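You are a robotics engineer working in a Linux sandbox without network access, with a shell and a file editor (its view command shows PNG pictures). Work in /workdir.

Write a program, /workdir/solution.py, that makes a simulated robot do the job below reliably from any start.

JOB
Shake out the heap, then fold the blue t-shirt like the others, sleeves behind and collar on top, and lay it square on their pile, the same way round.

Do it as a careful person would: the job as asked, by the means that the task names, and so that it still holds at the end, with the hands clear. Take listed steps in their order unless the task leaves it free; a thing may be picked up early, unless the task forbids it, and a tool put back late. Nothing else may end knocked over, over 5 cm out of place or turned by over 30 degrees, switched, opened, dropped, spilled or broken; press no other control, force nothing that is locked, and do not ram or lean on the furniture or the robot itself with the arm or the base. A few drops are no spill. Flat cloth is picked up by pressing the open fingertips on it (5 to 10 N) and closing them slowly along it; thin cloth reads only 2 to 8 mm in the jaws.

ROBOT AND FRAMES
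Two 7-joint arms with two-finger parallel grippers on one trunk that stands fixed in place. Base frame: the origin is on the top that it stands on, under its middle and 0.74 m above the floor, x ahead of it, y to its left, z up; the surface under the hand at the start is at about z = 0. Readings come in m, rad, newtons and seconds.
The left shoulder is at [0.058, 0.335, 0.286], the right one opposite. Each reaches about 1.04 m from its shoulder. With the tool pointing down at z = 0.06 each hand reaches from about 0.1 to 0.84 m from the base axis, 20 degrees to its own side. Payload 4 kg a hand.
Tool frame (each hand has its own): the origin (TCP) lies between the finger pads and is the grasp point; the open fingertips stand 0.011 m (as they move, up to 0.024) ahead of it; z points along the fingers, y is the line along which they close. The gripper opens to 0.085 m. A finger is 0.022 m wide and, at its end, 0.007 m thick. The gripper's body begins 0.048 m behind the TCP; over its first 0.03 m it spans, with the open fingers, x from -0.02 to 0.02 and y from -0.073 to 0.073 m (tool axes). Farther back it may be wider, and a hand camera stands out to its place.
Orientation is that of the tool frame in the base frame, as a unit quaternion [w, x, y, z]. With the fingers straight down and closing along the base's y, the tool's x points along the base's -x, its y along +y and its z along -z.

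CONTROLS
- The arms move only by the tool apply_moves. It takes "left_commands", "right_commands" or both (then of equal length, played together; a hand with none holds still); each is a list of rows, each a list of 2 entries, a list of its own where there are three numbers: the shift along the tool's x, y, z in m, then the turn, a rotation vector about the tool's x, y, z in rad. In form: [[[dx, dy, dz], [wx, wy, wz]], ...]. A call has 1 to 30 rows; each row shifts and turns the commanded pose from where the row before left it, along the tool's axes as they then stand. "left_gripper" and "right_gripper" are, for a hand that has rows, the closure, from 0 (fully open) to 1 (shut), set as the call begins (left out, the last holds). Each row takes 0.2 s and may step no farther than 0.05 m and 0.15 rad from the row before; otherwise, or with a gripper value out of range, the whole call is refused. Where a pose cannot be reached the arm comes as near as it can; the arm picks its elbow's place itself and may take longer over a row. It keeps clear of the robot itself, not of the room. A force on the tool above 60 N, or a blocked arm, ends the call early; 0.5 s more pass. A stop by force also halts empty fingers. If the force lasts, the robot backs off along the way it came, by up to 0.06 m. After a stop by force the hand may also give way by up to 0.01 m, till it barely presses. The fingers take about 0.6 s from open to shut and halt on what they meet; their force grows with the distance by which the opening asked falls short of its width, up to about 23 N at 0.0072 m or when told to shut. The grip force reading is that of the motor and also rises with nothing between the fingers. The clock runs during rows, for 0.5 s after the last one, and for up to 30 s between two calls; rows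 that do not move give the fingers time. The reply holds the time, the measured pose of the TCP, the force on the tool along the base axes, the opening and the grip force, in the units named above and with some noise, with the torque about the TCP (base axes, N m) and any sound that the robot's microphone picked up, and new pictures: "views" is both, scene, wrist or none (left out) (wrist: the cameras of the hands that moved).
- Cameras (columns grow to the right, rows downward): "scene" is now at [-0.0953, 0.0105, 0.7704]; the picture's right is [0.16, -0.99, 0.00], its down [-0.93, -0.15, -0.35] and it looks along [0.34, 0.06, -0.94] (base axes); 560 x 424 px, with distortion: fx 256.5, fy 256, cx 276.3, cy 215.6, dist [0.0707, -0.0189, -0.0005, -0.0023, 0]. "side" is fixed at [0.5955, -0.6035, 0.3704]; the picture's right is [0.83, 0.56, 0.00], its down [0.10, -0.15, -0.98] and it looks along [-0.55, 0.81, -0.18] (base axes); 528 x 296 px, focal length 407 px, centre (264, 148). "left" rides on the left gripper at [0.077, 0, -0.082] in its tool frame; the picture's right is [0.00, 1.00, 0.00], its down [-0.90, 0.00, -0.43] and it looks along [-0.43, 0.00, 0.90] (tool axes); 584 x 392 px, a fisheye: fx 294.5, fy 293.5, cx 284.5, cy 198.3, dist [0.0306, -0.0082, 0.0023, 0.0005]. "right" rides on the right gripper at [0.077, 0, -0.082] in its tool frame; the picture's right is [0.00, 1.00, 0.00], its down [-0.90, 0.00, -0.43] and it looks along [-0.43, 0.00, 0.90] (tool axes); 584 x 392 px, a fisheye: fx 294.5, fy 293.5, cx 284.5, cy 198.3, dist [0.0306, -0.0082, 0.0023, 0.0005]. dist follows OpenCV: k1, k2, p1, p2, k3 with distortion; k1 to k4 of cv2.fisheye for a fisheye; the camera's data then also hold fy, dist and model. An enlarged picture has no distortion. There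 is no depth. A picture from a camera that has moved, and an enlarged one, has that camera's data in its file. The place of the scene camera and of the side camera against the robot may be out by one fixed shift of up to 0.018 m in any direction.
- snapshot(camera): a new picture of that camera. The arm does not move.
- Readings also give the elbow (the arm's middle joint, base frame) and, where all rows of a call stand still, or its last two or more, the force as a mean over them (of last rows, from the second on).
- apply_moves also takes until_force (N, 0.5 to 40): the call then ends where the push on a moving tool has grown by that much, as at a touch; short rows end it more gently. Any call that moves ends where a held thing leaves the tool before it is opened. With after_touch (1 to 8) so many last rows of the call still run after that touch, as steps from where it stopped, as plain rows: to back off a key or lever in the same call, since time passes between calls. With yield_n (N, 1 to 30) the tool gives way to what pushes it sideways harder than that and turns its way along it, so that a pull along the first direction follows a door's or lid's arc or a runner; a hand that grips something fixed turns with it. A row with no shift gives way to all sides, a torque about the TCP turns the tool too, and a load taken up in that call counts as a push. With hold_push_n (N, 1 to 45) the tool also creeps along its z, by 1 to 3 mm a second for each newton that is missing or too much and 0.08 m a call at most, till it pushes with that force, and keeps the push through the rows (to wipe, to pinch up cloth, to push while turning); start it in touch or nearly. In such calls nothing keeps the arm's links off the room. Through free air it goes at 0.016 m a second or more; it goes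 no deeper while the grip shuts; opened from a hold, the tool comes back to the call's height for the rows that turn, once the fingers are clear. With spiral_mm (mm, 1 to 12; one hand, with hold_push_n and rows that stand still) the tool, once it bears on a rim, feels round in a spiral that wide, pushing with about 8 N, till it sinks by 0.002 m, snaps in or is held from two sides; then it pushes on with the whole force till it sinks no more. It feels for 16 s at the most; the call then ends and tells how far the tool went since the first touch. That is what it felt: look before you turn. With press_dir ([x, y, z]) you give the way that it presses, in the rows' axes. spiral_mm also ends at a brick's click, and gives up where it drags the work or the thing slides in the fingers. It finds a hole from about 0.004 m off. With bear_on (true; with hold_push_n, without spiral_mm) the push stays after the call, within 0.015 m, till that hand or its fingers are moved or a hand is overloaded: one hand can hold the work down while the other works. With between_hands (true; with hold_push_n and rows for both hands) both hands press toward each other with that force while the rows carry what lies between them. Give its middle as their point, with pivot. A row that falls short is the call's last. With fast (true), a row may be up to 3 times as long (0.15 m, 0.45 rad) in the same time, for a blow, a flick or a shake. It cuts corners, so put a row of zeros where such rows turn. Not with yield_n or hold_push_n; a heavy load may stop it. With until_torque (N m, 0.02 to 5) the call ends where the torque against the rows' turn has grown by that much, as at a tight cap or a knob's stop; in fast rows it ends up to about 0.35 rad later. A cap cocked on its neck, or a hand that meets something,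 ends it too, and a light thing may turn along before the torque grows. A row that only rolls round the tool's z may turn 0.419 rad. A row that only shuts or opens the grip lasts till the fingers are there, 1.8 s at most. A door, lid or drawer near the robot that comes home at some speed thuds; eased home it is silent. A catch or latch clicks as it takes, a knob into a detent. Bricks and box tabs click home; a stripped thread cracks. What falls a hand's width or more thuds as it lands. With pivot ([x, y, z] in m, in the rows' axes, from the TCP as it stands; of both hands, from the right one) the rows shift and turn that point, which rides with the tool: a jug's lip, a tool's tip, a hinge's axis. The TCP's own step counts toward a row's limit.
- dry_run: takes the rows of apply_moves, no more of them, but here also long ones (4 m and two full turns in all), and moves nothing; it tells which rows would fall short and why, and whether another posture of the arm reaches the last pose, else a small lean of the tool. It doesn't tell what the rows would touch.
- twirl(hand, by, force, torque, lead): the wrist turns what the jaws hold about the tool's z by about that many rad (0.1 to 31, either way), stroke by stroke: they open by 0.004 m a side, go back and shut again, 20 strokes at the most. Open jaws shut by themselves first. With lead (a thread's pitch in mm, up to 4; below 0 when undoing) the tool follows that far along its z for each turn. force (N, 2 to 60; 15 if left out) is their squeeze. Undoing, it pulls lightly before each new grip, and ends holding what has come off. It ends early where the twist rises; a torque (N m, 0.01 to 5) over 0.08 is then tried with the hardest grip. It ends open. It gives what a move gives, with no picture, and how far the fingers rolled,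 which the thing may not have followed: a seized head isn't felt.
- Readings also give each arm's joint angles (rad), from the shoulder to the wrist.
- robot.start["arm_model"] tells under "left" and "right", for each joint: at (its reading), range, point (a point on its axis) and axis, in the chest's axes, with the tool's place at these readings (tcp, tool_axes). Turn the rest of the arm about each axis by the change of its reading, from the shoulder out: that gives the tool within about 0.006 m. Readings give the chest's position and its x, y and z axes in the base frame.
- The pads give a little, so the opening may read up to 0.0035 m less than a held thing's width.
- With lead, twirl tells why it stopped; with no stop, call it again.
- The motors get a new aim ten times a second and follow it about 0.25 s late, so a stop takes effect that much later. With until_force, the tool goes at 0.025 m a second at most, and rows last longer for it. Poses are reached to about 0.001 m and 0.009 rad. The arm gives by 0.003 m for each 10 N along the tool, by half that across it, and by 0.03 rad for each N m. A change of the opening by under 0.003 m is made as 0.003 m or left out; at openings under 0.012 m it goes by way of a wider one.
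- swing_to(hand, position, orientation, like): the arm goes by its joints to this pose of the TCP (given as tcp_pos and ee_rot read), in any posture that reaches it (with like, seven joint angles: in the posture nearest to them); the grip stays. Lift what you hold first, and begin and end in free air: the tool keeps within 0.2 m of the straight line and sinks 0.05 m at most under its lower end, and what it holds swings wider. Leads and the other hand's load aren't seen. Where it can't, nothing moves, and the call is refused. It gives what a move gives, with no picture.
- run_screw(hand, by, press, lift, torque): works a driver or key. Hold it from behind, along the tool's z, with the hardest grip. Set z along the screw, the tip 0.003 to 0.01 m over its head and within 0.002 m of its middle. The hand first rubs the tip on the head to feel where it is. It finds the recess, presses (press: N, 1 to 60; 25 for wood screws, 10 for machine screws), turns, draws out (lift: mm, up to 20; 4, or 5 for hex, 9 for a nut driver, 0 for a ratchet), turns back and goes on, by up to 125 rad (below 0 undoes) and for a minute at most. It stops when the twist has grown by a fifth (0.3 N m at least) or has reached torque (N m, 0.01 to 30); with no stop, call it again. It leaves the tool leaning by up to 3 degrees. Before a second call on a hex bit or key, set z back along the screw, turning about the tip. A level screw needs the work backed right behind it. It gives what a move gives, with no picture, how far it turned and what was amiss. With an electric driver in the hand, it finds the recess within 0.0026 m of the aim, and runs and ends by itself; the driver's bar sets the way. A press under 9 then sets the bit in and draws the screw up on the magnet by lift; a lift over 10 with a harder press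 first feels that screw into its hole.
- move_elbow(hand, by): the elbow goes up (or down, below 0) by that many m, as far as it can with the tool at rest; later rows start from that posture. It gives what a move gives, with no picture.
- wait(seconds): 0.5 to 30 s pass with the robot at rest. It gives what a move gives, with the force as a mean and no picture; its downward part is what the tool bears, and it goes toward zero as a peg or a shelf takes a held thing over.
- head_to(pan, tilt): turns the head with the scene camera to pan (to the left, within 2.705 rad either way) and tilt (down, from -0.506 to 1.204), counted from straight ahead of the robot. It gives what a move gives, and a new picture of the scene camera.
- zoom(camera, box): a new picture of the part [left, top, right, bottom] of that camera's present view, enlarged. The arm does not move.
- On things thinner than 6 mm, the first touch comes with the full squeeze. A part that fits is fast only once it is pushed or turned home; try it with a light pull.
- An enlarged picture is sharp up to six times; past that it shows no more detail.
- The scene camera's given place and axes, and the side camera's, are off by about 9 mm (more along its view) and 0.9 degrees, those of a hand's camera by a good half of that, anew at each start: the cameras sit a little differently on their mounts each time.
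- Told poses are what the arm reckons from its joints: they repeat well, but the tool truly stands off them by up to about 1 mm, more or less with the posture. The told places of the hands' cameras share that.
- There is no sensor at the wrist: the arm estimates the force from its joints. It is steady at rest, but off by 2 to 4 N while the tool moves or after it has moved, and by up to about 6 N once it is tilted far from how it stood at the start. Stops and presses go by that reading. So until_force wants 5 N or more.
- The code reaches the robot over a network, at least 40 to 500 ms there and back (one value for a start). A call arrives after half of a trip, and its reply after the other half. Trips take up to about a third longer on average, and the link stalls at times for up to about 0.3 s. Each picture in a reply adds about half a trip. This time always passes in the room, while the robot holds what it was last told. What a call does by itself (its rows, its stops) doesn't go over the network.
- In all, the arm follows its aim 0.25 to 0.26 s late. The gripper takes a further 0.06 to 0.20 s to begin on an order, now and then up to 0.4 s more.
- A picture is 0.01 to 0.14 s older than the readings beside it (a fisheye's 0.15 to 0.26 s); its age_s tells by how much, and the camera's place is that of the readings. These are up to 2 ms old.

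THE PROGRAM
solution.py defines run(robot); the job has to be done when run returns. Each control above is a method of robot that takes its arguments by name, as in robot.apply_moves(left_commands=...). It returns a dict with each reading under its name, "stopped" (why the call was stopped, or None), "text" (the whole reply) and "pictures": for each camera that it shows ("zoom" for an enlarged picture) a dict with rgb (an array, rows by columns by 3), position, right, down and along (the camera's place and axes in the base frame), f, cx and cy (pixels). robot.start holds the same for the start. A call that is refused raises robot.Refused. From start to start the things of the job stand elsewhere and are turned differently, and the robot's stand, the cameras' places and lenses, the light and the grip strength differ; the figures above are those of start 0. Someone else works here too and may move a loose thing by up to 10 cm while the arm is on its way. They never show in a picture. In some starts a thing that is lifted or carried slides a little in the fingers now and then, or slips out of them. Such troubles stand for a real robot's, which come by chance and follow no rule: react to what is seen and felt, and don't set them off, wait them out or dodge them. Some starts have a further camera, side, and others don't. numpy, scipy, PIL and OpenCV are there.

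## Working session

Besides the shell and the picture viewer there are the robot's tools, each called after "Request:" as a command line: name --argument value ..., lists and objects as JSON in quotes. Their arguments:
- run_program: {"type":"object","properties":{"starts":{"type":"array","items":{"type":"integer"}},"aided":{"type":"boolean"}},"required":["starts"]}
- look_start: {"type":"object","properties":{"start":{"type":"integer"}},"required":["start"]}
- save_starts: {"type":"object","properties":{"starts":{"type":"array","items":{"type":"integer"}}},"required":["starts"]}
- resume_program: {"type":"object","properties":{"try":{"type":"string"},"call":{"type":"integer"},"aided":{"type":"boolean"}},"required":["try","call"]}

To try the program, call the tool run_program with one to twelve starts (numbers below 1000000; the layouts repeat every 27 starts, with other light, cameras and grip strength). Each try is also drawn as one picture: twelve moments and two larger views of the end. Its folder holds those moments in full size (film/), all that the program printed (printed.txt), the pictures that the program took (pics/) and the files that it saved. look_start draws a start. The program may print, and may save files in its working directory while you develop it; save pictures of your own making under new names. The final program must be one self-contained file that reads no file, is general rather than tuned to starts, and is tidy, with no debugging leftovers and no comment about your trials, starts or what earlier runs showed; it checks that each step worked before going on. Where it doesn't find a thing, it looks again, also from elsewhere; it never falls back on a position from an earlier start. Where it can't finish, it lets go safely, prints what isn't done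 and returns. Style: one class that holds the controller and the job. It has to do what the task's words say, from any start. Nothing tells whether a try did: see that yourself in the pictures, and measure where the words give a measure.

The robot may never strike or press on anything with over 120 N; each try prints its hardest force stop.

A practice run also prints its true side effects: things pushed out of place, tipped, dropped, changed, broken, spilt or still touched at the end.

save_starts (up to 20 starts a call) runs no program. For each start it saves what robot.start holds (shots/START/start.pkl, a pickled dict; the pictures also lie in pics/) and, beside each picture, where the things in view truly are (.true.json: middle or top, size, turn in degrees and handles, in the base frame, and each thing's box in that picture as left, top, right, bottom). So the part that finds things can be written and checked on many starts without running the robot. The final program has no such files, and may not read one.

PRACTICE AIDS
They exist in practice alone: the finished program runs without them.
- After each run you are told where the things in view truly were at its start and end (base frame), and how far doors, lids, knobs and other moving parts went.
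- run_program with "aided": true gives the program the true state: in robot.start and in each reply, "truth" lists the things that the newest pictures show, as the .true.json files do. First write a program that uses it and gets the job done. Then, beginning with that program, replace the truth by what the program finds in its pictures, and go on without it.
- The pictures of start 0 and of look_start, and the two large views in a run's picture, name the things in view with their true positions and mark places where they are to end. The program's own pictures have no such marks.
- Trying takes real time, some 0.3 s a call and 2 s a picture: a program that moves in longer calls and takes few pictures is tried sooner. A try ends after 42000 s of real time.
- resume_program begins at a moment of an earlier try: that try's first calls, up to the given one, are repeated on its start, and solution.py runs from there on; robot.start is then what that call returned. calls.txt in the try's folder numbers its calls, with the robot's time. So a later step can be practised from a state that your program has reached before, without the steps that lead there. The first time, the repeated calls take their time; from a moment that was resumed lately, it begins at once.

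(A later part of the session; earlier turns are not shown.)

```bash
cd /workdir/dev; cat src/c_see* src/d_room*
```

```text
    # ---- Pictures ----

    def picture(self, camera, around=None):
        """A new picture, enlarged to what shows the points around, if any are given."""
        picture = dict(self.call("snapshot", camera=camera)["pictures"][camera], camera=camera)
        return picture if around is None else self.enlarged(picture, around)

    def enlarged(self, picture, around):
        pixels = self.project(picture, np.asarray(around, float))
        size = np.array(picture["rgb"].shape[1::-1])
        half = np.minimum((np.ptp(pixels, axis=0) / size).max(), 1) * size / 2
        middle = np.clip((pixels.min(0) + pixels.max(0)) / 2, half, size - half)
        reply = self.call("zoom", camera=picture["camera"], box=np.r_[middle - half, middle + half].astype(int).tolist())
        return dict(reply["pictures"]["zoom"], camera=picture["camera"])

    def in_camera(self, picture, points, mount):
        """Points in a camera's true axes. Its mount's error is a turn, an offset, and a shift against the robot."""
        turn, offset, shift = mount[picture["camera"]].reshape(3, 3)
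        axes = np.array([picture["right"], picture["down"], picture["along"]])
        return ((points - picture["position"] - shift) @ axes.T - offset) @ Rotation.from_rotvec(turn).as_matrix()

    def project(self, picture, points):
        x, y, z = np.moveaxis(self.in_camera(picture, points, self.mount), -1, 0)
        k = picture.get("dist", np.zeros(5))
        if picture.get("model") == "fisheye":
            angle = np.arctan2(np.hypot(x, y), z)
            scale = angle * np.polyval([*k[3::-1], 1], angle ** 2) / np.maximum(np.hypot(x, y), 1e-9)
            x, y, seen = x * scale, y * scale, angle < 1.2
        else:
            x, y = x / np.maximum(z, 1e-3), y / np.maximum(z, 1e-3)
            r2 = x * x + y * y
            scale, seen = np.polyval([k[4], k[1], k[0], 1], r2), r2 < 2.5
            x, y = (x * scale + 2 * k[2] * x * y + k[3] * (r2 + 2 * x * x),
                    y * scale + 2 * k[3] * x * y + k[2] * (r2 + 2 * y * y))
        pixels = np.stack([picture["f"] * x + picture["cx"], picture.get("fy", picture["f"]) * y + picture["cy"]], -1)
        return np.where(seen[..., None], pixels, -1e3)

    def sample(self, picture, points):
        """The colours that a picture shows at a grid of points, and where it shows them at all."""
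        pixels = self.project(picture, points).astype(np.float32)
        colours = cv2.remap(picture["rgb"].astype(np.float32), pixels, None, cv2.INTER_LINEAR, borderMode=cv2.BORDER_REPLICATE)
        return colours, np.all((pixels >= 0) & (pixels <= np.array(picture["rgb"].shape[1::-1]) - 1), -1)

    def top_view(self, picture, area, cell, height=0.0):
        """A picture laid on a level rectangle: its colours, where they are valid, and each cell's place."""
        steps = [np.arange(-half, half + cell / 2, cell) for half in area.half]
        places = area.centre + turned(np.stack(np.meshgrid(*steps), -1), area.angle)
        return *self.sample(picture, lifted(places, height)), places

    @staticmethod
    def blue(colours):
        red, green, blue = np.moveaxis(colours, -1, 0)
        return (blue > 1.35 * red + 8) & (green > 1.25 * red + 4)

    @staticmethod
    def yellow(colours):
        red, green, blue = np.moveaxis(colours, -1, 0)
        return (green > 1.55 * blue + 8) & (green > 0.72 * red) & (red > 60)

    @staticmethod
    def blob(mask):
        """The largest patch of a mask with its holes filled."""
        mask = cv2.morphologyEx(mask.astype(np.uint8), cv2.MORPH_OPEN, np.ones((3, 3), np.uint8))
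        contours = cv2.findContours(mask, cv2.RETR_EXTERNAL, cv2.CHAIN_APPROX_NONE)[0]
        largest = sorted(contours, key=cv2.contourArea)[-1:]
        return cv2.drawContours(np.zeros_like(mask), largest, -1, 1, cv2.FILLED) > 0

    @staticmethod
    def hull(mask):
        mask = mask.astype(np.uint8)
        return (cv2.fillConvexPoly(mask, cv2.convexHull(cv2.findNonZero(mask)), 1) if mask.any() else mask) > 0

    # ---- Calibration: the table's grain must fall on the same places in all pictures ----

    def grain(self, picture, area, cell):
        colours, seen, places = self.top_view(picture, area, cell)
        light = np.log(colours.mean(-1) + 5)
        plain = seen & ~self.blue(colours) & ~self.yellow(colours) & (box_distance(self.table, places) < -0.01)
        plain &= np.abs(light - np.median(light[plain])) < 0.4
        plain &= (self.clearance(places, []) > 0.01) & (box_distance(self.basin, places) > 0.04)
        detail = cv2.GaussianBlur(light, (0, 0), 1.0) - cv2.GaussianBlur(light, (0, 0), 4.0)
        return np.clip(detail, -0.03, 0.03), cv2.erode(plain.astype(np.uint8), np.ones((11, 11), np.uint8)) > 0, places

    @staticmethod
    def matches(first, second, search, size=40):
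        """Patches of one grain map found again in another: both places, and how sharply each way is told."""
        (detail, plain, places), (other, other_plain, _) = first, second
        cell, found, sums = length(places[0, 1] - places[0, 0]), [], []
        for row, column in itertools.product(*(range(search, n - size - search, size // 2) for n in detail.shape)):
            patch = np.s_[row:row + size, column:column + size]
            if plain[patch].all() and other_plain[patch].all():
                window = other[row - search:row + size + search, column - search:column + size + search]
                sums.append(cv2.matchTemplate(window, detail[patch], cv2.TM_CCOEFF_NORMED))
                _, peak, _, (x, y) = cv2.minMaxLoc(sums[-1])
                if peak < 0.5 or not (0 < x < 2 * search and 0 < y < 2 * search):
                    continue
                slope = np.array(np.gradient(sums[-1][y - 1:y + 2, x - 1:x + 2]))[::-1, 1, 1]
                near = sums[-1][y - 1:y + 2, x - 1:x + 2]
                mixed = (near[0, 2] + near[2, 0] - near[0, 0] - near[2, 2]) / 4
                curve = np.array([[2 * peak - near[1, 0] - near[1, 2], mixed], [mixed, 2 * peak - near[0, 1] - near[2, 1]]])
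                if np.linalg.eigvalsh(curve)[0] > 0.003:
                    shift = np.array([x, y]) - search + np.clip(np.linalg.solve(curve, slope), -1, 1)
                    place = places[patch].mean((0, 1))
                    found.append((place, place + shift * cell, np.linalg.cholesky(curve).T))
        return found

    def on_table(self, picture, places, mount):
        """Where what was put at these places comes to lie under other mounts."""
        rays = self.in_camera(picture, lifted(places, 0), self.mount)
        frame = self.in_camera(picture, np.vstack([np.zeros(3), np.eye(3)]), mount)
        back = np.linalg.inv(frame[1:] - frame[0])
        eye, rays = -frame[0] @ back, rays @ back
        return eye[:2] - rays[:, :2] * eye[2] / rays[:, 2:]

    def calibrate(self, overviews, close_ups):
        """Fits the cameras' mounts; returns how many patches of grain agree with the fit."""
        area, cell = box((0.15, 0), 0, (0.6, 0.6)), 0.002
        spread = {camera: np.repeat([0.009, 0.006, 0.008] if camera == "scene" else [0.005, 0.003, 1e-5], 3)
                  for camera in self.mount}
        pictures = overviews + close_ups

        def mounts(values):
            return {camera: part * spread[camera] for camera, part in zip(spread, values.reshape(-1, 9))}

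        def misfits(values):
            return np.concatenate([np.zeros((0, 2))] + [np.einsum("nij,nj->ni", sharpness, self.on_table(
                one, here, mounts(values)) - self.on_table(other, there, mounts(values))) / (0.2 * cell)
                for one, other, here, there, sharpness in pairs])

        def residuals(values, tolerance):
            misfit = misfits(values)
            size = length(misfit)[:, None] / tolerance + 1e-9
            return np.r_[values, (misfit * np.sqrt(np.log1p(size ** 2)) / size).ravel()]

        values = np.zeros(9 * len(spread))
        for search, tolerances in ((24, (8, 3, 1.5)), (8, (2, 1))):
            maps, pairs = [self.grain(picture, area, cell) for picture in pictures], []
            for i, j in itertools.combinations(range(len(pictures)), 2):
                found = self.matches(maps[i], maps[j], search)
                if found:
                    pairs.append((pictures[i], pictures[j], *map(np.array, zip(*found))))
            for tolerance in tolerances:
                values = least_squares(residuals, values, args=(tolerance,), max_nfev=12).x
            agreeing = int((length(misfits(values)) < 1.5).sum())
            self.mount = mounts(values)
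        return agreeing

    # ---- Finding the table, the basin and the pile ----

    @staticmethod
    def best_rectangle(score, places, seed, angles):
        """The rectangle round the seed that holds the greatest sum of a score map."""
        cell, side = length(places[0, 1] - places[0, 0]), max(score.shape)
        centre = (seed - places[0, 0]) / cell
        best = (-np.inf,)
        for angle in angles:
            basis = turned(np.eye(2), angle).T
            upright = cv2.warpAffine(score.astype(np.float32), np.c_[basis, centre - basis.sum(1) * (side - 0.5)],
                                     (2 * side, 2 * side), flags=cv2.INTER_LINEAR | cv2.WARP_INVERSE_MAP)
            sums = cv2.integral(upright - 1e-3)
            low, high = np.full(2, side - 12), np.full(2, side + 12)
            for axis in (0, 1) * 3:
                table = sums if axis == 0 else sums.T
                run = table[high[1 - axis]] - table[low[1 - axis]]
                low[axis], high[axis] = run[:side].argmin(), side + run[side:].argmax()
                total = run[high[axis]] - run[low[axis]]
            if total > best[0]:
                best = (total, box(seed + turned((low + high) / 2 - side, angle) * cell, angle, (high - low) / 2 * cell))
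        return best[1]

    def fit_rectangle(self, score, places, seed):
        rough = self.best_rectangle(score, places, seed, np.radians(np.arange(0, 90, 5)))
        return self.best_rectangle(score, places, seed, rough.angle + np.radians(np.arange(-4, 4.1, 0.5)))

    def find_table(self, pictures):
        """The table top is the rectangle that is coloured like the ground round the robot's middle."""
        total = count = 0
        for picture in pictures:
            colours, seen, places = self.top_view(picture, box((0.1, 0), 0, (0.9, 0.9)), 0.006)
            shade = np.log(cv2.GaussianBlur(colours, (0, 0), 1.0) + 5)
            shade -= np.median(shade[seen & (length(places - (0.08, 0.03)) < 0.25)], 0)
            light = shade.mean(-1)
            unlike = np.hypot(np.minimum(light, 0) / 0.33, length(shade - light[..., None]) / 0.14)
            cloth = self.blue(colours) | self.yellow(colours)
            total, count = total + np.clip(2 - 2 * unlike, -1, 0.7) * (seen & ~cloth), count + seen
        return self.fit_rectangle(total / np.maximum(count, 1), places, np.array([0.15, 0.0]))

    def find_basin(self, picture, near, radius):
        """The basin shows four edges at its rim and four dark grooves at its foot. Returns how clear they are, and the basin."""
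        def search(centre, reach, cell, angles):
            best, layers, (long, short) = (-np.inf,), [], np.round((BASIN_HALF - 0.002) / cell).astype(int)
            for height, blur, darkest in ((BASIN_HEIGHT, 0.8, 0.5), (0.003, 0.003 / cell, 0.8)):
                colours, seen, places = self.top_view(picture, box(centre, 0, (reach + 0.2,) * 2), cell, height)
                light = np.log(colours.mean(-1) + 20)
                free = seen & (box_distance(self.table, places) < 0.12) & ~self.blue(colours) & ~self.yellow(colours)
                layers += [cv2.GaussianBlur(light, (0, 0), blur), free & (light > np.median(light[free]) - darkest)]
            layers, middle = np.dstack(layers).astype(np.float32), (len(seen) - 1) / 2
            inside = np.abs(np.arange(len(seen)) - middle) * cell <= reach
            for angle in angles:
                warp = cv2.getRotationMatrix2D((middle, middle), np.degrees(angle), 1)
                rim, rim_free, foot, foot_free = np.moveaxis(cv2.warpAffine(layers, warp, seen.shape), -1, 0)
                score = 0
                for axis, offset, run in ((1, long, short), (0, short, long)):
                    edge = np.abs(np.gradient(rim, axis=axis)) - np.abs(np.gradient(rim, axis=1 - axis))
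                    groove = sum(np.roll(foot, sense * round(0.012 / cell), axis) - foot for sense in (-1, 1))
                    for line in (np.clip(edge, 0, 0.05) * rim_free + 0.001, np.clip(groove, 0, 0.15) * foot_free + 0.03):
                        line = np.log(cv2.blur(line, (int(1.7 * run) | 1, 3) if axis == 0 else (3, int(1.7 * run) | 1)))
                        score = score + np.roll(line, offset, axis) + np.roll(line, -offset, axis)
                row, column = np.unravel_index(np.where(np.outer(inside, inside), score, -np.inf).argmax(), seen.shape)
                if score[row, column] > best[0]:
                    best = (score[row, column], places.mean((0, 1)) + turned([column - middle, row - middle], angle) * cell, angle)
            return best

        _, centre, angle = search(near, radius, 0.004, np.radians(np.arange(0, 180, 3)))
        score, centre, angle = search(centre, 0.015, 0.002, angle + np.radians(np.arange(-3, 3.1, 0.5)))
        return np.exp(score / 8), box(centre, angle, BASIN_HALF, BASIN_HEIGHT)

    def find_pile(self, picture):
        """The pile's top as a rectangle whose angle points to its collar, or None."""
        colours, seen, places = self.top_view(picture, box((0, 0.1), 0, (0.7, 0.7)), 0.005, PILE_HEIGHT)
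        top = self.blob(self.yellow(colours) & seen & (box_distance(self.table, places) < 0.01))
        if not 0.02 < top.sum() * 0.005 ** 2 < 0.07:
            return None
        seed = places[top].mean(0)
        colours, seen, places = self.top_view(picture, box(seed, 0, (0.18, 0.18)), 0.0015, PILE_HEIGHT)
        pile = self.fit_rectangle(2.0 * self.blob(self.yellow(colours) & seen) - 1, places, seed)
        if pile.half[1] > pile.half[0]:
            pile = box(pile.centre, pile.angle + np.pi / 2, pile.half[::-1])
        light = np.log(self.top_view(picture, box(pile.centre, pile.angle, pile.half - (0.01, 0.03)), 0.001, PILE_HEIGHT)[0].mean(-1) + 5)
        seams = np.abs(cv2.GaussianBlur(light, (0, 0), 2) - cv2.GaussianBlur(light, (0, 0), 6)).mean(0)
        collar = pile.angle + np.pi * (seams[:32].mean() > seams[-32:].mean())
        return box(pile.centre + COLLAR_RISE / 2 * unit(collar), wrap(collar), pile.half + (COLLAR_RISE / 2, 0), PILE_HEIGHT)

    # ---- Finding the shirt ----

    def find_print(self, colours, cloth, places):
        """Where on the cloth the print's yellow body shows, and its pale wings, which are its upper part. Either may be None."""
        body = self.yellow(colours) & cloth & (colours[..., 0] > 0.7 * colours[cloth, 2].sum() / max(cloth.sum(), 1))
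        if self.blob(body).sum() * CELL ** 2 < 1e-4:
            return None, None
        middle = places[body].mean(0)
        red = colours[..., 0]
        pale = cloth & ~self.blue(colours) & (colours[..., 2] > 0.7 * red) & (red > 0.6 * np.median(red[body]))
        wings = self.blob(pale & (length(places - middle) < 0.05))
        return middle, places[wings].mean(0) if wings.sum() * CELL ** 2 > 2e-4 else None

    def find_shirt(self, pictures, height=0.006):
        """The ground that the shirt covers in all of the pictures at once, or None."""
        covered, found = True, False
        for picture in pictures:
            colours, seen, places = self.top_view(picture, box(self.table.centre, 0, (0.78, 0.78)), CELL, height)
            yellow = self.yellow(colours) & (box_distance(self.pile, places) > 0.05) & (box_distance(self.table, places) < 0)
            cloth = (self.blue(colours) | yellow) & seen & (box_distance(self.table, places) < 0.05)
            cloth = self.blob(cv2.morphologyEx(cloth.astype(np.uint8), cv2.MORPH_CLOSE, np.ones((3, 3) if len(pictures) == 1 else (5, 5), np.uint8)))
            covered, found = covered & (cloth | ~seen | (colours.mean(-1) < 45)), found | cloth
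        mask = self.blob(covered & found).astype(np.uint8)
        if mask.sum() * CELL ** 2 < 0.04 * SHIRT_AREA:
            return None
        columns, rows = cv2.findContours(mask, cv2.RETR_EXTERNAL, cv2.CHAIN_APPROX_NONE)[0][0][:, 0].T
        outside, inside = (cv2.distanceTransform(part, cv2.DIST_L2, cv2.DIST_MASK_PRECISE) for part in (1 - mask, mask))
        emblem, wings = self.find_print(colours, cloth, places)
        return SimpleNamespace(
            mask=mask, places=places, points=places[mask > 0], rim=places[rows, columns], emblem=emblem, wings=wings,
            share=mask.sum() * CELL ** 2 / SHIRT_AREA, distance=(outside - inside + mask - 0.5) * CELL)

    @staticmethod
    def outside(shirt, points):
        """How far plane points lie outside the shirt, negative on it."""
        return map_coordinates(shirt.distance, np.moveaxis(points - shirt.places[0, 0], -1, 0)[::-1] / CELL, order=1, mode="nearest")

    def fit_shape(self, shirt, edge, guesses, tries=1):
        """Fits points of an outline to the shirt's. Returns the misfit, and the frame at the hem's middle facing the collar."""
        inner = edge * 0.8 + (0.03, 0)

        def misfit(pose):
            on_edge, within = (self.outside(shirt, pose[..., None, :2] + turned(part, pose[..., 2:])) for part in (edge, inner))
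            return np.minimum(np.abs(on_edge), 0.02).mean(-1) + np.clip(within, 0, 0.02).mean(-1)

        misfits, fits = misfit(guesses), []
        while np.isfinite(misfits).any() and len(fits) < tries:
            best = guesses[misfits.argmin()]
            misfits[np.abs(wrap(guesses[:, 2] - best[2])) < 0.4] = np.inf
            fit = minimize(misfit, best, method="Nelder-Mead", options=dict(
                initial_simplex=best + np.vstack([np.zeros(3), np.diag([0.01, 0.01, 0.05])]), xatol=3e-4, fatol=1e-5))
            fits.append((fit.fun, box(fit.x[:2], wrap(fit.x[2]), (0, 0))))
        return min(fits, key=lambda fit: fit[0], default=(np.inf, None))

    def fit_hem(self, shirt):
        """Fits the shirt's lower part, however the rest lies. An edge that the print comes near to is a fold, not the hem."""
        edge, rim = along_edges(OUTLINE, 90), shirt.rim[::3]
        one, other = (rim[i] for i in np.nonzero(np.abs(length(rim[:, None] - rim) - HEM_WIDTH + 0.01) < 0.025))
        guesses = np.c_[(one + other) / 2, bearing(other - one) + np.pi / 2]
        if shirt.emblem is not None:
            guesses = guesses[((shirt.emblem - guesses[:, :2]) * unit(guesses[:, 2])).sum(1) > 0.1]
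        return self.fit_shape(shirt, edge[edge[:, 0] < 0.16], guesses, 4)

    def fit_front(self, shirt):
        """Fits the shirt as lying face up, with each side spread or tucked under, and with its hem maybe turned over.

        The frame also tells which sides are spread, by how much the hem falls short, and what share of the rest is filled."""
        middle, fits = shirt.points.mean(0), []
        angles = bearing(shirt.emblem - middle) + np.arange(-0.8, 0.81, 0.04)
        guesses = np.c_[shirt.emblem - turned(PRINT_AT, angles), angles]
        for spread in ((), (1,), (-1,), (1, -1)):
            left, right = (1 if side in spread else self.CREASE for side in (1, -1))
            edge = along_edges(np.clip(OUTLINE, (0, -right), (1, left)), 140)
            firm = (edge[:, 0] > 0.06) & ((np.abs(edge[:, 0] - 0.31) > 0.085) | (np.abs(edge[:, 1]) < 0.105))
            misfit, frame = self.fit_shape(shirt, edge[firm], guesses)
            along, across = local(frame, shirt.points).T
            frame.short = along[np.abs(across) < 0.04].min(initial=0.1)
            edge[:, 0] = np.maximum(edge[:, 0], frame.short)
            frame.spread, frame.filled = spread, shirt.share * SHIRT_AREA / cv2.contourArea(edge.astype(np.float32))
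            fits.append((misfit, frame))
        return min(fits, key=lambda fit: fit[0])

    def flank(self, shirt, frame, side):
        """How far out a side of the shirt lies at the stations along it."""
        along, across = local(frame, shirt.points).T
        return np.array([(side * across[np.abs(along - station) < 0.01]).max(initial=0) for station in STATIONS])

    def has_moved(self, colour, before, after):
        """Whether a colour shows in new places; an arm can only hide it."""
        old, new = (colour(picture["rgb"].astype(np.float32)) for picture in (before, after))
        thing = self.blob(old)
        new &= after["rgb"].max(-1) > 0.6 * np.median(before["rgb"][thing].max(-1))
        new &= cv2.dilate(thing.astype(np.uint8), np.ones((41, 41), np.uint8)) > 0
        new &= cv2.dilate((old | thing).astype(np.uint8), np.ones((5, 5), np.uint8)) == 0
        return self.blob(new).sum() > 25

    # ---- Room on the table ----

    def clearance(self, points, things):
        """How far plane points lie from the robot's feet and from the things."""
        gaps = [length(points - self.shoulder[hand][:2]) - 0.05 for hand in HANDS]
        gaps += [box_distance(thing, points) for thing in (box((0, 0), 0, (0.09, 0.05)), self.pile, *things)]
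        return np.min(gaps, 0)

    def spots(self, outline, angles, basin):
        """For each angle the best place for a garment of this outline, as (handicap, place, angle). Sleeves need little room."""
        rim, found = along_edges(outline, 80), []
        sleeve = np.abs(rim[:, 1]) > 0.165
        grid = np.mgrid[0.27:0.55:0.0125, -0.25:0.2:0.0125].reshape(2, -1).T
        for angle in angles:
            offset = turned(rim.mean(0), angle)
            points = grid[:, None] + turned(rim, angle) - offset
            room = np.minimum(self.clearance(points, [basin]) + 0.015 * sleeve, 0.045 * sleeve - box_distance(self.table, points))
            reach = np.array([length(points[:, rim[:, 0] < 0.03] - self.shoulder[hand][:2]) for hand in HANDS])
            handicap = (600 * np.maximum(0.04 - room.min(1), 0) + 90 * length(grid - HANDIEST)
                        + 200 * np.maximum(0.22 - reach.min((0, 2)), 0) + 200 * np.maximum(reach.max((0, 2)) - 0.76, 0))
            found.append((handicap.min(), grid[handicap.argmin()] - offset, angle))
        return sorted(found, key=lambda spot: spot[0])

    def basin_ways(self, heap):
        """Ways to slide the basin along an edge of the table, those that leave the best room for the shirt first."""
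        def free(basin):
            return (box_distance(self.table, basin.centre) < -0.059 and box_distance(basin, heap).min() > 0.01
                    and self.clearance(along_edges(box_corners(basin), 60), []).min() > 0.025)

        ways, start, limit = [], local(self.table, self.basin.centre), self.table.half - 0.06
        square = self.basin.angle + wrap(4 * (self.table.angle - self.basin.angle)) / 4
        for axis, sense, turn in itertools.product((0, 1), (-1, 1), np.radians((0, -45, 45, -90, 90))):
            lane, forward = start.copy(), -np.sign(start[1 - axis]) * np.eye(2)[1 - axis]
            lane[axis] = sense * limit[axis]
            for run in np.arange(0.6, 0.1, -0.02) if length(lane - start) < 0.22 else ():
                way = [box(placed(self.table, lane + share * run * forward), square + share * turn, BASIN_HALF, BASIN_HEIGHT)
                       for share in np.linspace(0.05, 1, 10)]
                if all(map(free, way)):
                    handicap = np.mean([spot[0] for spot in self.spots(OUTLINE, np.radians((55, 85, 100)), way[-1])])
                    ways.append((handicap + 2 * abs(turn) + 5 * run, [self.basin, *way[::3]]))
                    break
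        return [way for _, way in sorted(ways, key=lambda entry: entry[0])]

    def basin_plan(self, way, things):
        """The easiest plan for sliding the basin through these poses by the middle of one of its walls."""
        choices = []
        for hand, wall in itertools.product(HANDS, range(4)):
            outward = [basin.angle + wall * np.pi / 2 for basin in way]
            grips = [(basin.centre + (BASIN_HALF[wall % 2] - 0.005) * unit(angle), angle + np.pi / 2)
                     for basin, angle in zip(way, outward)]
            if all(0.2 < length(place - self.shoulder[hand][:2]) < 0.75 for place, _ in grips):
                above = [waypoint(place, BASIN_HEIGHT + 0.05, yaw, FIXED) for place, yaw in (grips[0], grips[-1])]
                held = [waypoint(place, BASIN_HEIGHT - 0.024, yaw, FIXED) for place, yaw in grips]
                lookout = waypoint((grips[0][0] + way[0].centre) / 2, 0.27, grips[0][1], CARRY)
                choices.append({hand: [lookout, above[0], *held, above[1]]})
        return self.easiest(self.drafts(choices), things) if choices else None
```

```bash
cd /workdir/dev; cat src/f_job*; cat dbg.py x2.py; cat t_true.py t_pk.py
```

```text
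    # ---- Looking ----

    def turn_head(self, view):
        if view != self.view:
            self.call("head_to", **view)
            self.view = view
        return self.picture("scene")

    def close_ups(self, place, views):
        """Pictures of a place by both hand cameras, from one or two viewpoints each."""
        routes = {}
        for hand, side in SIDE.items():
            route = [waypoint(place + (0.06, 0.15 * side), 0.21, np.pi, CARRY),
                     waypoint(place + (0.12, 0.17 * side), 0.29, np.pi * (1 + 0.92 * side), CARRY)][:views]
            routes[hand] = [self.parked(hand, route[0]), *route, self.parked(hand, route[-1])]
        plan, pictures = self.easiest([self.draft(routes)], []), []
        with suppress(Blocked):
            for index in range(views):
                self.follow(plan, index, index + 1) if index else self.set_out(plan)
                self.call("wait", seconds=0.5)
                pictures += [self.picture(hand) for hand in HANDS]
            self.follow(plan, views, views + 1)
        self.park()
        return pictures

    def survey(self):
        """Finds the table, the pile and the basin, and fits the cameras' mounts."""
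        self.park()
        overviews = [self.turn_head(FRONT_VIEW)]
        for pan in (2.0, -2.0, 1.0, -1.0, 2.7):
            self.pile_view = dict(pan=pan, tilt=1.2)
            overviews.append(self.turn_head(self.pile_view))
            self.table = self.find_table(overviews)
            self.pile = self.find_pile(overviews[-1])
            if self.pile:
                break
        else:
            raise Unfinished("the pile of folded shirts is not to be seen")
        behind = self.enlarged(overviews[-1], lifted(np.vstack([box_corners(box(self.pile.centre, 0, (0.2, 0.2))), (0.1, 0)]), 0))
        front = self.turn_head(FRONT_VIEW)
        ahead = self.enlarged(front, lifted(np.array([[0.08, 0.3], [0.08, -0.3], [0.5, 0.42], [0.5, -0.42], [0.8, 0]]), 0))
        self.basin = self.find_basin(front, *BASIN_SEARCH)[1]
        heap = self.find_shirt([front], 0.04)
        self.calibrate([ahead, behind], self.close_ups(heap.points.mean(0) if heap else np.array([0.25, 0.0]), 2))
        self.table, self.pile = self.find_table(overviews), self.find_pile(behind) or self.pile

    def locate_pile(self):
        """Looks at the pile afresh, and farther round if it is not where it was."""
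        for pan in (0, -0.5, 0.5):
            overview = self.turn_head(dict(self.pile_view, pan=min(self.pile_view["pan"] + pan, 2.7)))
            pile = self.find_pile(self.enlarged(overview, lifted(box_corners(box(self.pile.centre, 0, (0.22, 0.22))), 0)))
            if pile:
                self.pile = pile
                return
        raise Unfinished("the pile of folded shirts is not to be seen")

    def look(self, view=FRONT_VIEW, height=0.006):
        """The shirt as it lies now, or None. A heap's foot hides behind its top, so the hands look at it as well."""
        for _ in range(3):
            overview = self.turn_head(view)
            shirt = self.find_shirt([overview], height)
            if shirt is None or view is FRONT_VIEW and shirt.points[:, 0].mean() < 0.05:
                return None
            pictures = [self.enlarged(overview, lifted(box_corners(box(
                (shirt.rim.min(0) + shirt.rim.max(0)) / 2, 0, np.ptp(shirt.rim, axis=0) / 2 + 0.02)), height))]
            if shirt.share < 0.35 and view is FRONT_VIEW:
                pictures += self.close_ups(shirt.points.mean(0), 1)
                if self.has_moved(self.blue, overview, self.picture("scene")):
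                    continue
            shirt = self.find_shirt(pictures, height)
            if shirt:
                shirt.overview, shirt.picture = overview, pictures[0]
                return shirt
        return None

    def look_behind(self):
        for view in (self.pile_view, *(dict(pan=pan, tilt=1.2) for pan in (1.0, 2.7, -1.0, -2.0, 0.0))):
            shirt = self.look(view, PILE_HEIGHT + 0.012)
            if shirt:
                return shirt
        raise Unfinished("the blue shirt is not to be seen")

    # ---- The job ----

    def attempt(self, step, *arguments):
        """Whether a step went through. If not, the hands are parked and the failure is counted against it."""
        try:
            step(*arguments)
        except Setback as setback:
            self.failures[step] += 1.5 if isinstance(setback, Blocked) else 1
            self.park()
            return False
        self.failures.clear()
        return True

    def check_basin(self, picture):
        """Fails if a picture clearly shows the basin elsewhere than where it was."""
        clarity, basin = self.find_basin(picture, self.basin.centre, 0.12)
        basin.angle = self.basin.angle + wrap(2 * (basin.angle - self.basin.angle)) / 2
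        shift = length(box_corners(basin) - box_corners(self.basin)).mean()
        if clarity > 0.045 and shift > (0.025 if picture["camera"] == "scene" else 0.016):
            self.basin = basin
            raise Setback("the basin has been moved")

    def slide_basin(self, way, plan):
        (hand,), last = plan.hands, len(plan.keys) - 1
        self.set_out(plan, gap=0.05)
        self.call("wait", seconds=0.5)
        self.check_basin(self.picture(hand))
        self.check_basin(dict(self.follow(plan, 1, 2, views="scene")["pictures"]["scene"], camera="scene"))
        self.follow(plan, 2, 3, step=0.02)
        self.move({hand: []}, rest=1, gap=0)
        if not self.holding(plan.hands):
            raise Setback("the basin's wall was not caught")
        self.basin_way = self.basin_way or way
        for index, basin in enumerate(way[1:], 3):
            self.follow(plan, index, index + 1, step=0.03)
            self.basin = basin
        self.follow(plan, last - 2, last, gap=0.035, rest=3)

    def make_room(self):
        """Slides the basin along the table's edge, out of the way, and works out where the shirt can be spread."""
        self.basin = self.find_basin(self.turn_head(FRONT_VIEW), *BASIN_SEARCH)[1]
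        while not self.basin_way and self.failures.total() < 5:
            heap = self.find_shirt([self.turn_head(FRONT_VIEW)], 0.04) or self.look_behind()
            things = [box(heap.points.mean(0), 0, (0.08, 0.08), HEAP_HEIGHT)]
            plans = ((way, self.basin_plan(way, things)) for way in self.basin_ways(heap.rim))
            way, plan = next(((way, plan) for way, plan in plans if plan and plan.strain < 4), (None, None))
            if plan is None:
                break
            self.attempt(self.slide_basin, way, plan)
        spots, least = self.spots(OUTLINE, np.radians(np.arange(40, 125, 14)), self.basin), max(1.55 - self.pile.angle, 0.85)
        if spots[0][0] > 40:
            raise Unfinished("there is no room to spread the shirt")
        self.flat_spots = [(handicap + 100 * max(least - angle, 0), place, angle) for handicap, place, angle in spots]
        self.middle = np.mean([place + SHIRT_LENGTH / 2 * unit(angle) for _, place, angle in spots], 0)

    def restore_basin(self):
        """Slides the basin back to where it stood, unless the shirt lies in its way."""
        if not self.basin_way:
            return
        home, shirt = self.basin_way[0], self.find_shirt([self.turn_head(FRONT_VIEW)])
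        if shirt and min(box_distance(basin, shirt.points).min() for basin in self.basin_way) < 0:
            raise Unfinished("the shirt lies in its way")
        for _ in range(4):
            far = length(self.basin.centre - home.centre)
            if far < 0.025 and abs(self.basin.angle - home.angle) < 0.25:
                return
            way = [self.basin, *(basin for basin in self.basin_way[:0:-1] if length(basin.centre - home.centre) < far - 0.03), home]
            plan = self.basin_plan(way, [])
            if plan is None:
                break
            if self.attempt(self.slide_basin, way, plan):
                self.attempt(self.check_basin, self.picture("scene"))
        raise Unfinished("the hands cannot get at it")

    def lies_neatly(self, shirt, done):
        """The shirt's frame if it lies flat and face up, with no side folded but those that were tucked; else None."""
        if self.tucked is None or shirt.emblem is None:
            return None
        misfit, frame = self.fit_front(shirt)
        whole = frame.filled > 0.94 and frame.short < 0.01 + 0.005 * done.count(self.shake_by_hem) + 0.01 * len(self.tucked)
        straight = all(self.flank(shirt, frame, side).max() < self.CREASE + 0.022 for side in {1, -1} - {*frame.spread})
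        return frame if misfit < 0.0065 and whole and straight and {*frame.spread, *self.tucked} == {1, -1} else None

    def lies_on_pile(self, shirt):
        """Whether the shirt lies face up on the pile, with its edges at the pile's."""
        rim = local(self.pile, shirt.rim)
        overhang = np.array([rim.max(0), -rim.min(0)]) - PILE_HALF
        return shirt.emblem is not None and np.abs(overhang).max() < PILE_TOLERANCE + 0.005

    def next_steps(self, shirt, done):
        """The steps that suit a shirt on the table, the best first, each with its further arguments."""
        steps, frame = [], self.lies_neatly(shirt, done)
        if frame:
            steps.append((self.tuck if frame.spread else self.stack, frame))
        misfit, frame = self.fit_hem(shirt)
        if misfit < 0.009:
            face_up = shirt.emblem is not None and (shirt.wings is None or (shirt.wings - shirt.emblem) @ unit(frame.angle) > -0.015)
            if done[-1] == self.shake_by_shoulders or face_up and (done[-1] != self.shake_by_hem or steps):
                steps.append((self.shake_by_hem, frame))
            steps.append((self.shake_by_shoulders, frame))
        aslant = done[-1] == self.shake_by_ends and done.count(self.shake_by_ends) % 3 > 0
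        return steps + [(self.shake_by_ends, aslant or self.failures[self.shake_by_ends] > 1), (self.fetch,)]

    def fold_and_stack(self):
        """Looks at the shirt and takes the step that suits it, till it lies folded on the pile."""
        done = [None]
        for _ in range(MOST_STEPS):
            shirt = self.look()
            if shirt:
                steps = self.next_steps(shirt, done)
            else:
                shirt, steps = self.look_behind(), [(self.fetch,)]
                if done[-1] == self.stack and self.lies_on_pile(shirt):
                    return
            step, *arguments = next((step for step in steps if self.failures[step[0]] < 3), [None])
            if step is None:
                raise Unfinished("the hands cannot get at it")
            if self.attempt(step, shirt, *arguments):
                done.append(step)
        raise Unfinished("it would not come to lie neatly")

    def work(self):
        """Does the job, and puts the basin back even if the job has to be given up."""
        for stages, aim in (((self.survey, self.make_room, self.fold_and_stack), "the blue t-shirt is not folded on the pile"),
                            ((self.restore_basin,), "the basin is not back in its place")):
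            try:
                for stage in stages:
                    stage()
            except (Unfinished, Setback) as trouble:
                print(f"Not done: {aim}: {trouble}.")
                with suppress(Unfinished, Setback):
                    self.park()


import os, sys, time, pickle


class Dev(ShirtFolder):
    def __init__(self, robot):
        super().__init__(robot)
        self.st = int(os.environ.get('ST') or os.getcwd().split('start')[-1].split('_')[0])
        self.n, self.t0, self.truth = 0, time.time(), robot.start.get('truth') or []
        self.logf = open(os.environ.get('LOG', 'log.txt'), 'w'); self.k = 0; self.story = []; self.out = os.environ.get('OUT', '')

    def log(self, *a):
        print(*a, file=self.logf, flush=True)

    def thing(self, word):
        return next((t for t in self.truth if word in t['name']), None)

    def call(self, control, **kw):
        t = time.time(); self.n += 1
        try:
            out = super().call(control, **kw)
        except Blocked as e:
            self.log(self.n, control, 'REFUSED', e); raise
        rows = max([len(v) for k, v in kw.items() if k.endswith('commands')] or [0])
        who = '<'.join([f.name for f in __import__('traceback').extract_stack()[-2::-1] if f.name not in ('move', 'travel', 'call')][:3])
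        self.log('%d %s[%s] %s clock %s real %.0f/%.0f %s' % (self.n, control, rows or '', who, out.get('clock'), time.time() - t, time.time() - self.t0, 'STOP ' + out['stopped'] if out.get('stopped') else ''))
        if 'left_tcp_pos' in out and control in ('apply_moves', 'swing_to'):
            for h in HANDS:
                if h + '_commands' in kw or kw.get('hand') == h:
                    w = self.here(h)
                    self.log('    ', h[0], 'tip', w[:3].round(4).tolist(), 'yaw/lean', w[3:6].round(2).tolist(), 'F', out[h + '_force'], 'gap', out[h + '_finger_gap'], out[h + '_finger_force'], np.round(out[h + '_joint angles'], 1).tolist())
        for l in out['text'].split('\n'):
            if not l.startswith(('clock', 'left_', 'right_', 'chest', 'head pan', 'left joints', 'right joints', 'taken')) and 'cy of its own' not in l and l != out.get('stopped'): self.log('     |', l)
        if out.get('truth'):
            self.truth = [t for t in self.truth if t['name'] not in [u['name'] for u in out['truth']]] + out['truth']
            t = self.thing('blue t')
            line = str((t['own_corners'], t['neck'], t['lies_open'], t['top_z'])) if t else ''
            if line != getattr(self, 'tline', ''): self.log('     T', line)
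            self.tline = line
        return out

    def explain(self, plan):
        T = plan.terms ** 2; n = (T.shape[1] - 25) // len(plan.hands); o = {}
        for i, h in enumerate(plan.hands):
            t = T[:, i * n:(i + 1) * n]; k = 0
            for name, m in (('pos', 3), ('lean', 3), ('toe', 1), ('yaw', 1), ('lev', 1), ('roll', 2), ('lim', 7), ('sing', 2), ('floor', 22), ('steep', 1), ('body', 18), ('self', 10)):
                v = t[:, k:k + m].sum(1); k += m
                if v.sum() > 4: o[h[0] + name] = '%d@%d' % (v.sum(), np.searchsorted(plan.keys, v.argmax()))
        v = T[:, -22:].sum(1)
        if v.sum() > 3: o['arms'] = '%d@%d' % (v.sum(), np.searchsorted(plan.keys, v.argmax()))
        o['smooth'] = round(plan.cost - T.sum()); return o

    def easiest(self, drafts, things):
        t = time.time(); plan = super().easiest(drafts, things)
        self.log('  PLAN cost %.0f strain %.1f handicap %.0f' % (plan.cost, plan.strain, plan.handicap), sys._getframe(1).f_code.co_name, 'of', len(drafts), '%.1fs' % (time.time() - t), 'clear' if plan.clear else 'NOTCLEAR', self.explain(plan))
        self.log('  DENSE', sys._getframe(1).f_code.co_name, *self.dense(plan))
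        return plan

    def dense(self, plan):
        J = {h: np.concatenate([np.linspace(p, q, 5, endpoint=False) for p, q in zip(a.joints, a.joints[1:])]) for h, a in plan.arms.items()}
        B = [self.posture(h, J[h] if h in J else self.joints(h)[None]).balls for h in HANDS]
        D = (length(B[0][:, :, None] - B[1][:, None]) - ARM_RADII[:, None] - ARM_RADII).min((1, 2))
        return round(float(D.min()), 3), int(np.searchsorted(plan.keys, D.argmin() / 5)), len(plan.keys)

    def follow(self, plan, first, last, **options):
        who = sys._getframe(1).f_code.co_name
        if who in ('tuck', 'stack', 'lay_out') and 'views' not in options: options['views'] = 'both'
        if who == 'stack' and options.get('step') == 0.025: self.turn_head(self.pile_view); super().follow(plan, first, first + 1, **options); super().follow(plan, first + 1, first + 4, **options); first += 4
        if who == 'let_go' and 'gap' in options and sys._getframe(2).f_code.co_name != 'lay_out': options['views'] = 'wrist'
        reply = super().follow(plan, first, last, **options)
        miss = max(length(self.pose(h)[0] - a.tcp[plan.keys[last]]) for h, a in plan.arms.items())
        drift = max(np.abs(self.joints(h) - a.joints[plan.keys[last]]).max() for h, a in plan.arms.items())
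        if miss > 0.005 or drift > 0.35: self.log('  MISS %.3f drift %.2f' % (miss, drift), {h: a.joints[plan.keys[last]].round(1).tolist() for h, a in plan.arms.items()})
        return reply

    def find_basin(self, picture, near, radius):
        score, basin = super().find_basin(picture, near, radius); t = self.thing('basin')
        self.log('  BASIN', picture['camera'], radius, '%.4f' % score, basin.centre.round(3), round(np.degrees(basin.angle)), t and (t['centre'], t['yaw']))
        return score, basin

    def find_print(self, *a):
        found = super().find_print(*a)
        if sys._getframe(1).f_code.co_name == 'front_shows': self.log('  PRINT', found)
        return found

    def look(self, *a, **k):
        shirt = super().look(*a, **k)
        if shirt is None: self.log('  LOOK none'); return None
        self.k += 1
        self.log('  LOOK', self.k, 'share %.2f' % shirt.share, 'emblem', shirt.emblem, self.thing('blue t'))
        self.save()
        pickle.dump(dict(picture=shirt.picture, overview=shirt.overview, rim=shirt.rim, mount=self.mount, table=self.table, pile=self.pile, basin=self.basin, truth=self.truth, n=self.n), open(self.out + 'look%02d.pkl' % self.k, 'wb'))
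        return shirt

    def squared(self, shirt, angle):
        """The rectangle that the folded shirt fills, facing about that way, with the collar's rise included."""
        near = box_distance(box(shirt.points.mean(0), 0, (0.3, 0.3)), shirt.places) < 0
        window = np.ix_(near.any(1), near.any(0))
        shape = self.best_rectangle(2.0 * shirt.mask[window] - 1, shirt.places[window], shirt.points.mean(0),
                                    angle + np.radians(np.arange(-14, 14.1, 1)))
        return box(placed(shape, (COLLAR_RISE / 2, 0)), shape.angle, shape.half + (COLLAR_RISE / 2, 0))

    def next_steps(self, shirt, done):
        steps = super().next_steps(shirt, done)
        m, fr = self.fit_front(shirt) if shirt.emblem is not None else (1, None)
        self.log('  FRONT %.4f' % m, fr)
        if fr and m < 0.009: self.log('  FLANKS', [self.flank(shirt, fr, s).round(3).tolist() for s in (1, -1)])
        h = self.fit_hem(shirt); self.log('  HEM %.4f' % h[0], h[1])
        self.story.append('%.2f/%.0f/%.2f/%.0f' % (shirt.share, 1000 * min(m, 0.099), fr.filled if fr else 0, 1000 * min(h[0], 0.099)))
        if steps[0][0] == self.stack: self.story.append(str((2 * self.squared(shirt, fr.angle).half).round(3)))
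        if time.time() - self.t0 > self.limit and steps[0][0] not in (self.tuck, self.stack) or getattr(self, 'fetched', 0): raise Unfinished('time')
        return steps

    limit, force_fetch = 1e9, 0

    def attempt(self, step, *a):
        self.log('  STEP', step.__name__); self.story.append(step.__name__.split('_')[-1]); self.stop_after = getattr(self, 'stop_after', 0)
        ok = super().attempt(step, *a)
        if step == self.fetch and self.stop_after: self.fetched = 1
        return ok

    def lies_on_pile(self, shirt):
        ok = super().lies_on_pile(shirt); p = local(self.pile, shirt.rim)
        self.story.append('on pile %s %s %s look %d' % (ok, p.min(0).round(3), p.max(0).round(3), self.k)); self.log('  ONPILE', self.k)
        if time.time() - self.t0 < self.force_fetch or not ok and time.time() - self.t0 < self.limit: self.stop_after = 1; return False
        return True if self.limit < 1e9 else ok

    def park(self):
        e = sys.exc_info()[1]
        if e: self.log('  SETBACK', e); self.story.append(str(e)[:40])
        super().park()

    def save(self):
        pickle.dump({k: v for k, v in vars(self).items() if k not in ('robot', 'logf', 'state', 'truth')}, open(self.out + 'self.pkl', 'wb'))


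def run(robot):
    f = Dev(robot)
    try:
        trial(f, robot)
    except Exception as e:
        import traceback; f.log(traceback.format_exc()); print('ERR', repr(e)[:150], traceback.extract_tb(e.__traceback__)[-1].lineno)
    print('real', round(time.time() - f.t0), 'clock', f.state['clock'])


FADE = (1, 1, 0.7, 0.3, 0, 0)
FOLDS = [dict(), dict(FOLD_INSET=0.018, TOE_IN=0.3), dict(TOES=FADE, TOE_IN=0.3), dict(FOLD_INSET=0.034, TOE_IN=0.2)]
ORDER = [210, 197, 189, 199, 192, 201, 195, 194, 193, 208, 191, 198]


def trial(f, robot):
    i = ORDER.index(f.st) if f.st in ORDER else f.st; V = FOLDS[i % 4]; vars(f).update(V); f.log(V)
    f.limit, f.force_fetch = 6800, 0
    try:
        f.work()
    finally:
        print(V, f.story); f.log(f.story)
from load import *
run=sys.argv[1]; E=[]
for fn in sorted(glob.glob(f'/workdir/runs/{run}_start*')):
    N=[n for n in sorted(glob.glob(fn+'/look*.pkl'))]; D=[pickle.load(open(n,'rb')) for n in N]
    for d in D:
        T={t['name']:t for t in d['truth']}; b=T['blue t-shirt']
        if b['centre'][0]>0.05: continue
        y=T['folded yellow t-shirt']; P=box(y['centre'][:2],np.radians(y['yaw']+90),(0.1145,0.0945)); p=d['pile']; P.angle=p.angle+wrap(2*(P.angle-p.angle))/2
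        e=[*local(P,p.centre)*1000,np.degrees(p.angle-P.angle)]; E.append(e)
        c=local(P,np.array(b['corners'])[:,:2]); r=local(P,d['rim']); 
        print(fn[-3:],'pile err',np.round(e,1),'size',y['size'],'corners',(1000*c[np.lexsort((c[:,1],c[:,0]>0))]).round().astype(int).tolist(),'neck',(1000*local(P,np.array(b['neck'][:2]))).round(),'rim',(1000*r.min(0)).round(),(1000*r.max(0)).round(),'top',b['top_z'])
print(np.mean(E,0),np.std(E,0))
from load import *
run=sys.argv[1]; ims=[]
for st in map(int,sys.argv[2].split(',')):
    f=folder(st); N=sorted(glob.glob(f'/workdir/runs/{run}_start{st}/look*.pkl')); d=pickle.load(open(N[-1],'rb')); f.mount=d['mount']; p=d['pile']
    T={t['name']:t for t in d['truth']}
    if '-v' in sys.argv:
        for n,t in T.items(): print(st,n,{k:v for k,v in t.items() if k not in('name',)})
    b=[t for n,t in T.items() if 'blue' in n][0]
    print(st,'pile',p.centre.round(3),round(np.degrees(p.angle),1),p.half.round(3),'corners',local(p,np.array(b['own_corners'])[:,:2]).round(3).tolist(),'neck',local(p,np.array(b['neck'][:2])).round(3),'top',b['top_z'],'open',b['lies_open'])
    col,s,pl=f.top_view(d['picture'],box(p.centre,p.angle,(0.16,0.16)),0.0008,0.055); im=show(col*s[...,None]+128*~s[...,None])
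    for m,c in ((0,(0,0,255)),(0.025,(0,255,0))):
        h=(np.array([0.0945,0.1145])+m)/0.0008; cv2.rectangle(im,tuple((200-h).astype(int).tolist()),tuple((200+h).astype(int).tolist()),c,1)
    cv2.putText(im,str(st),(3,14),0,0.5,(0,0,255),1); ims.append(im)
while len(ims)%4: ims.append(ims[0]*0)
cv2.imwrite('/tmp/a.png',np.vstack([np.hstack(ims[i:i+4]) for i in range(0,len(ims),4)]))
```

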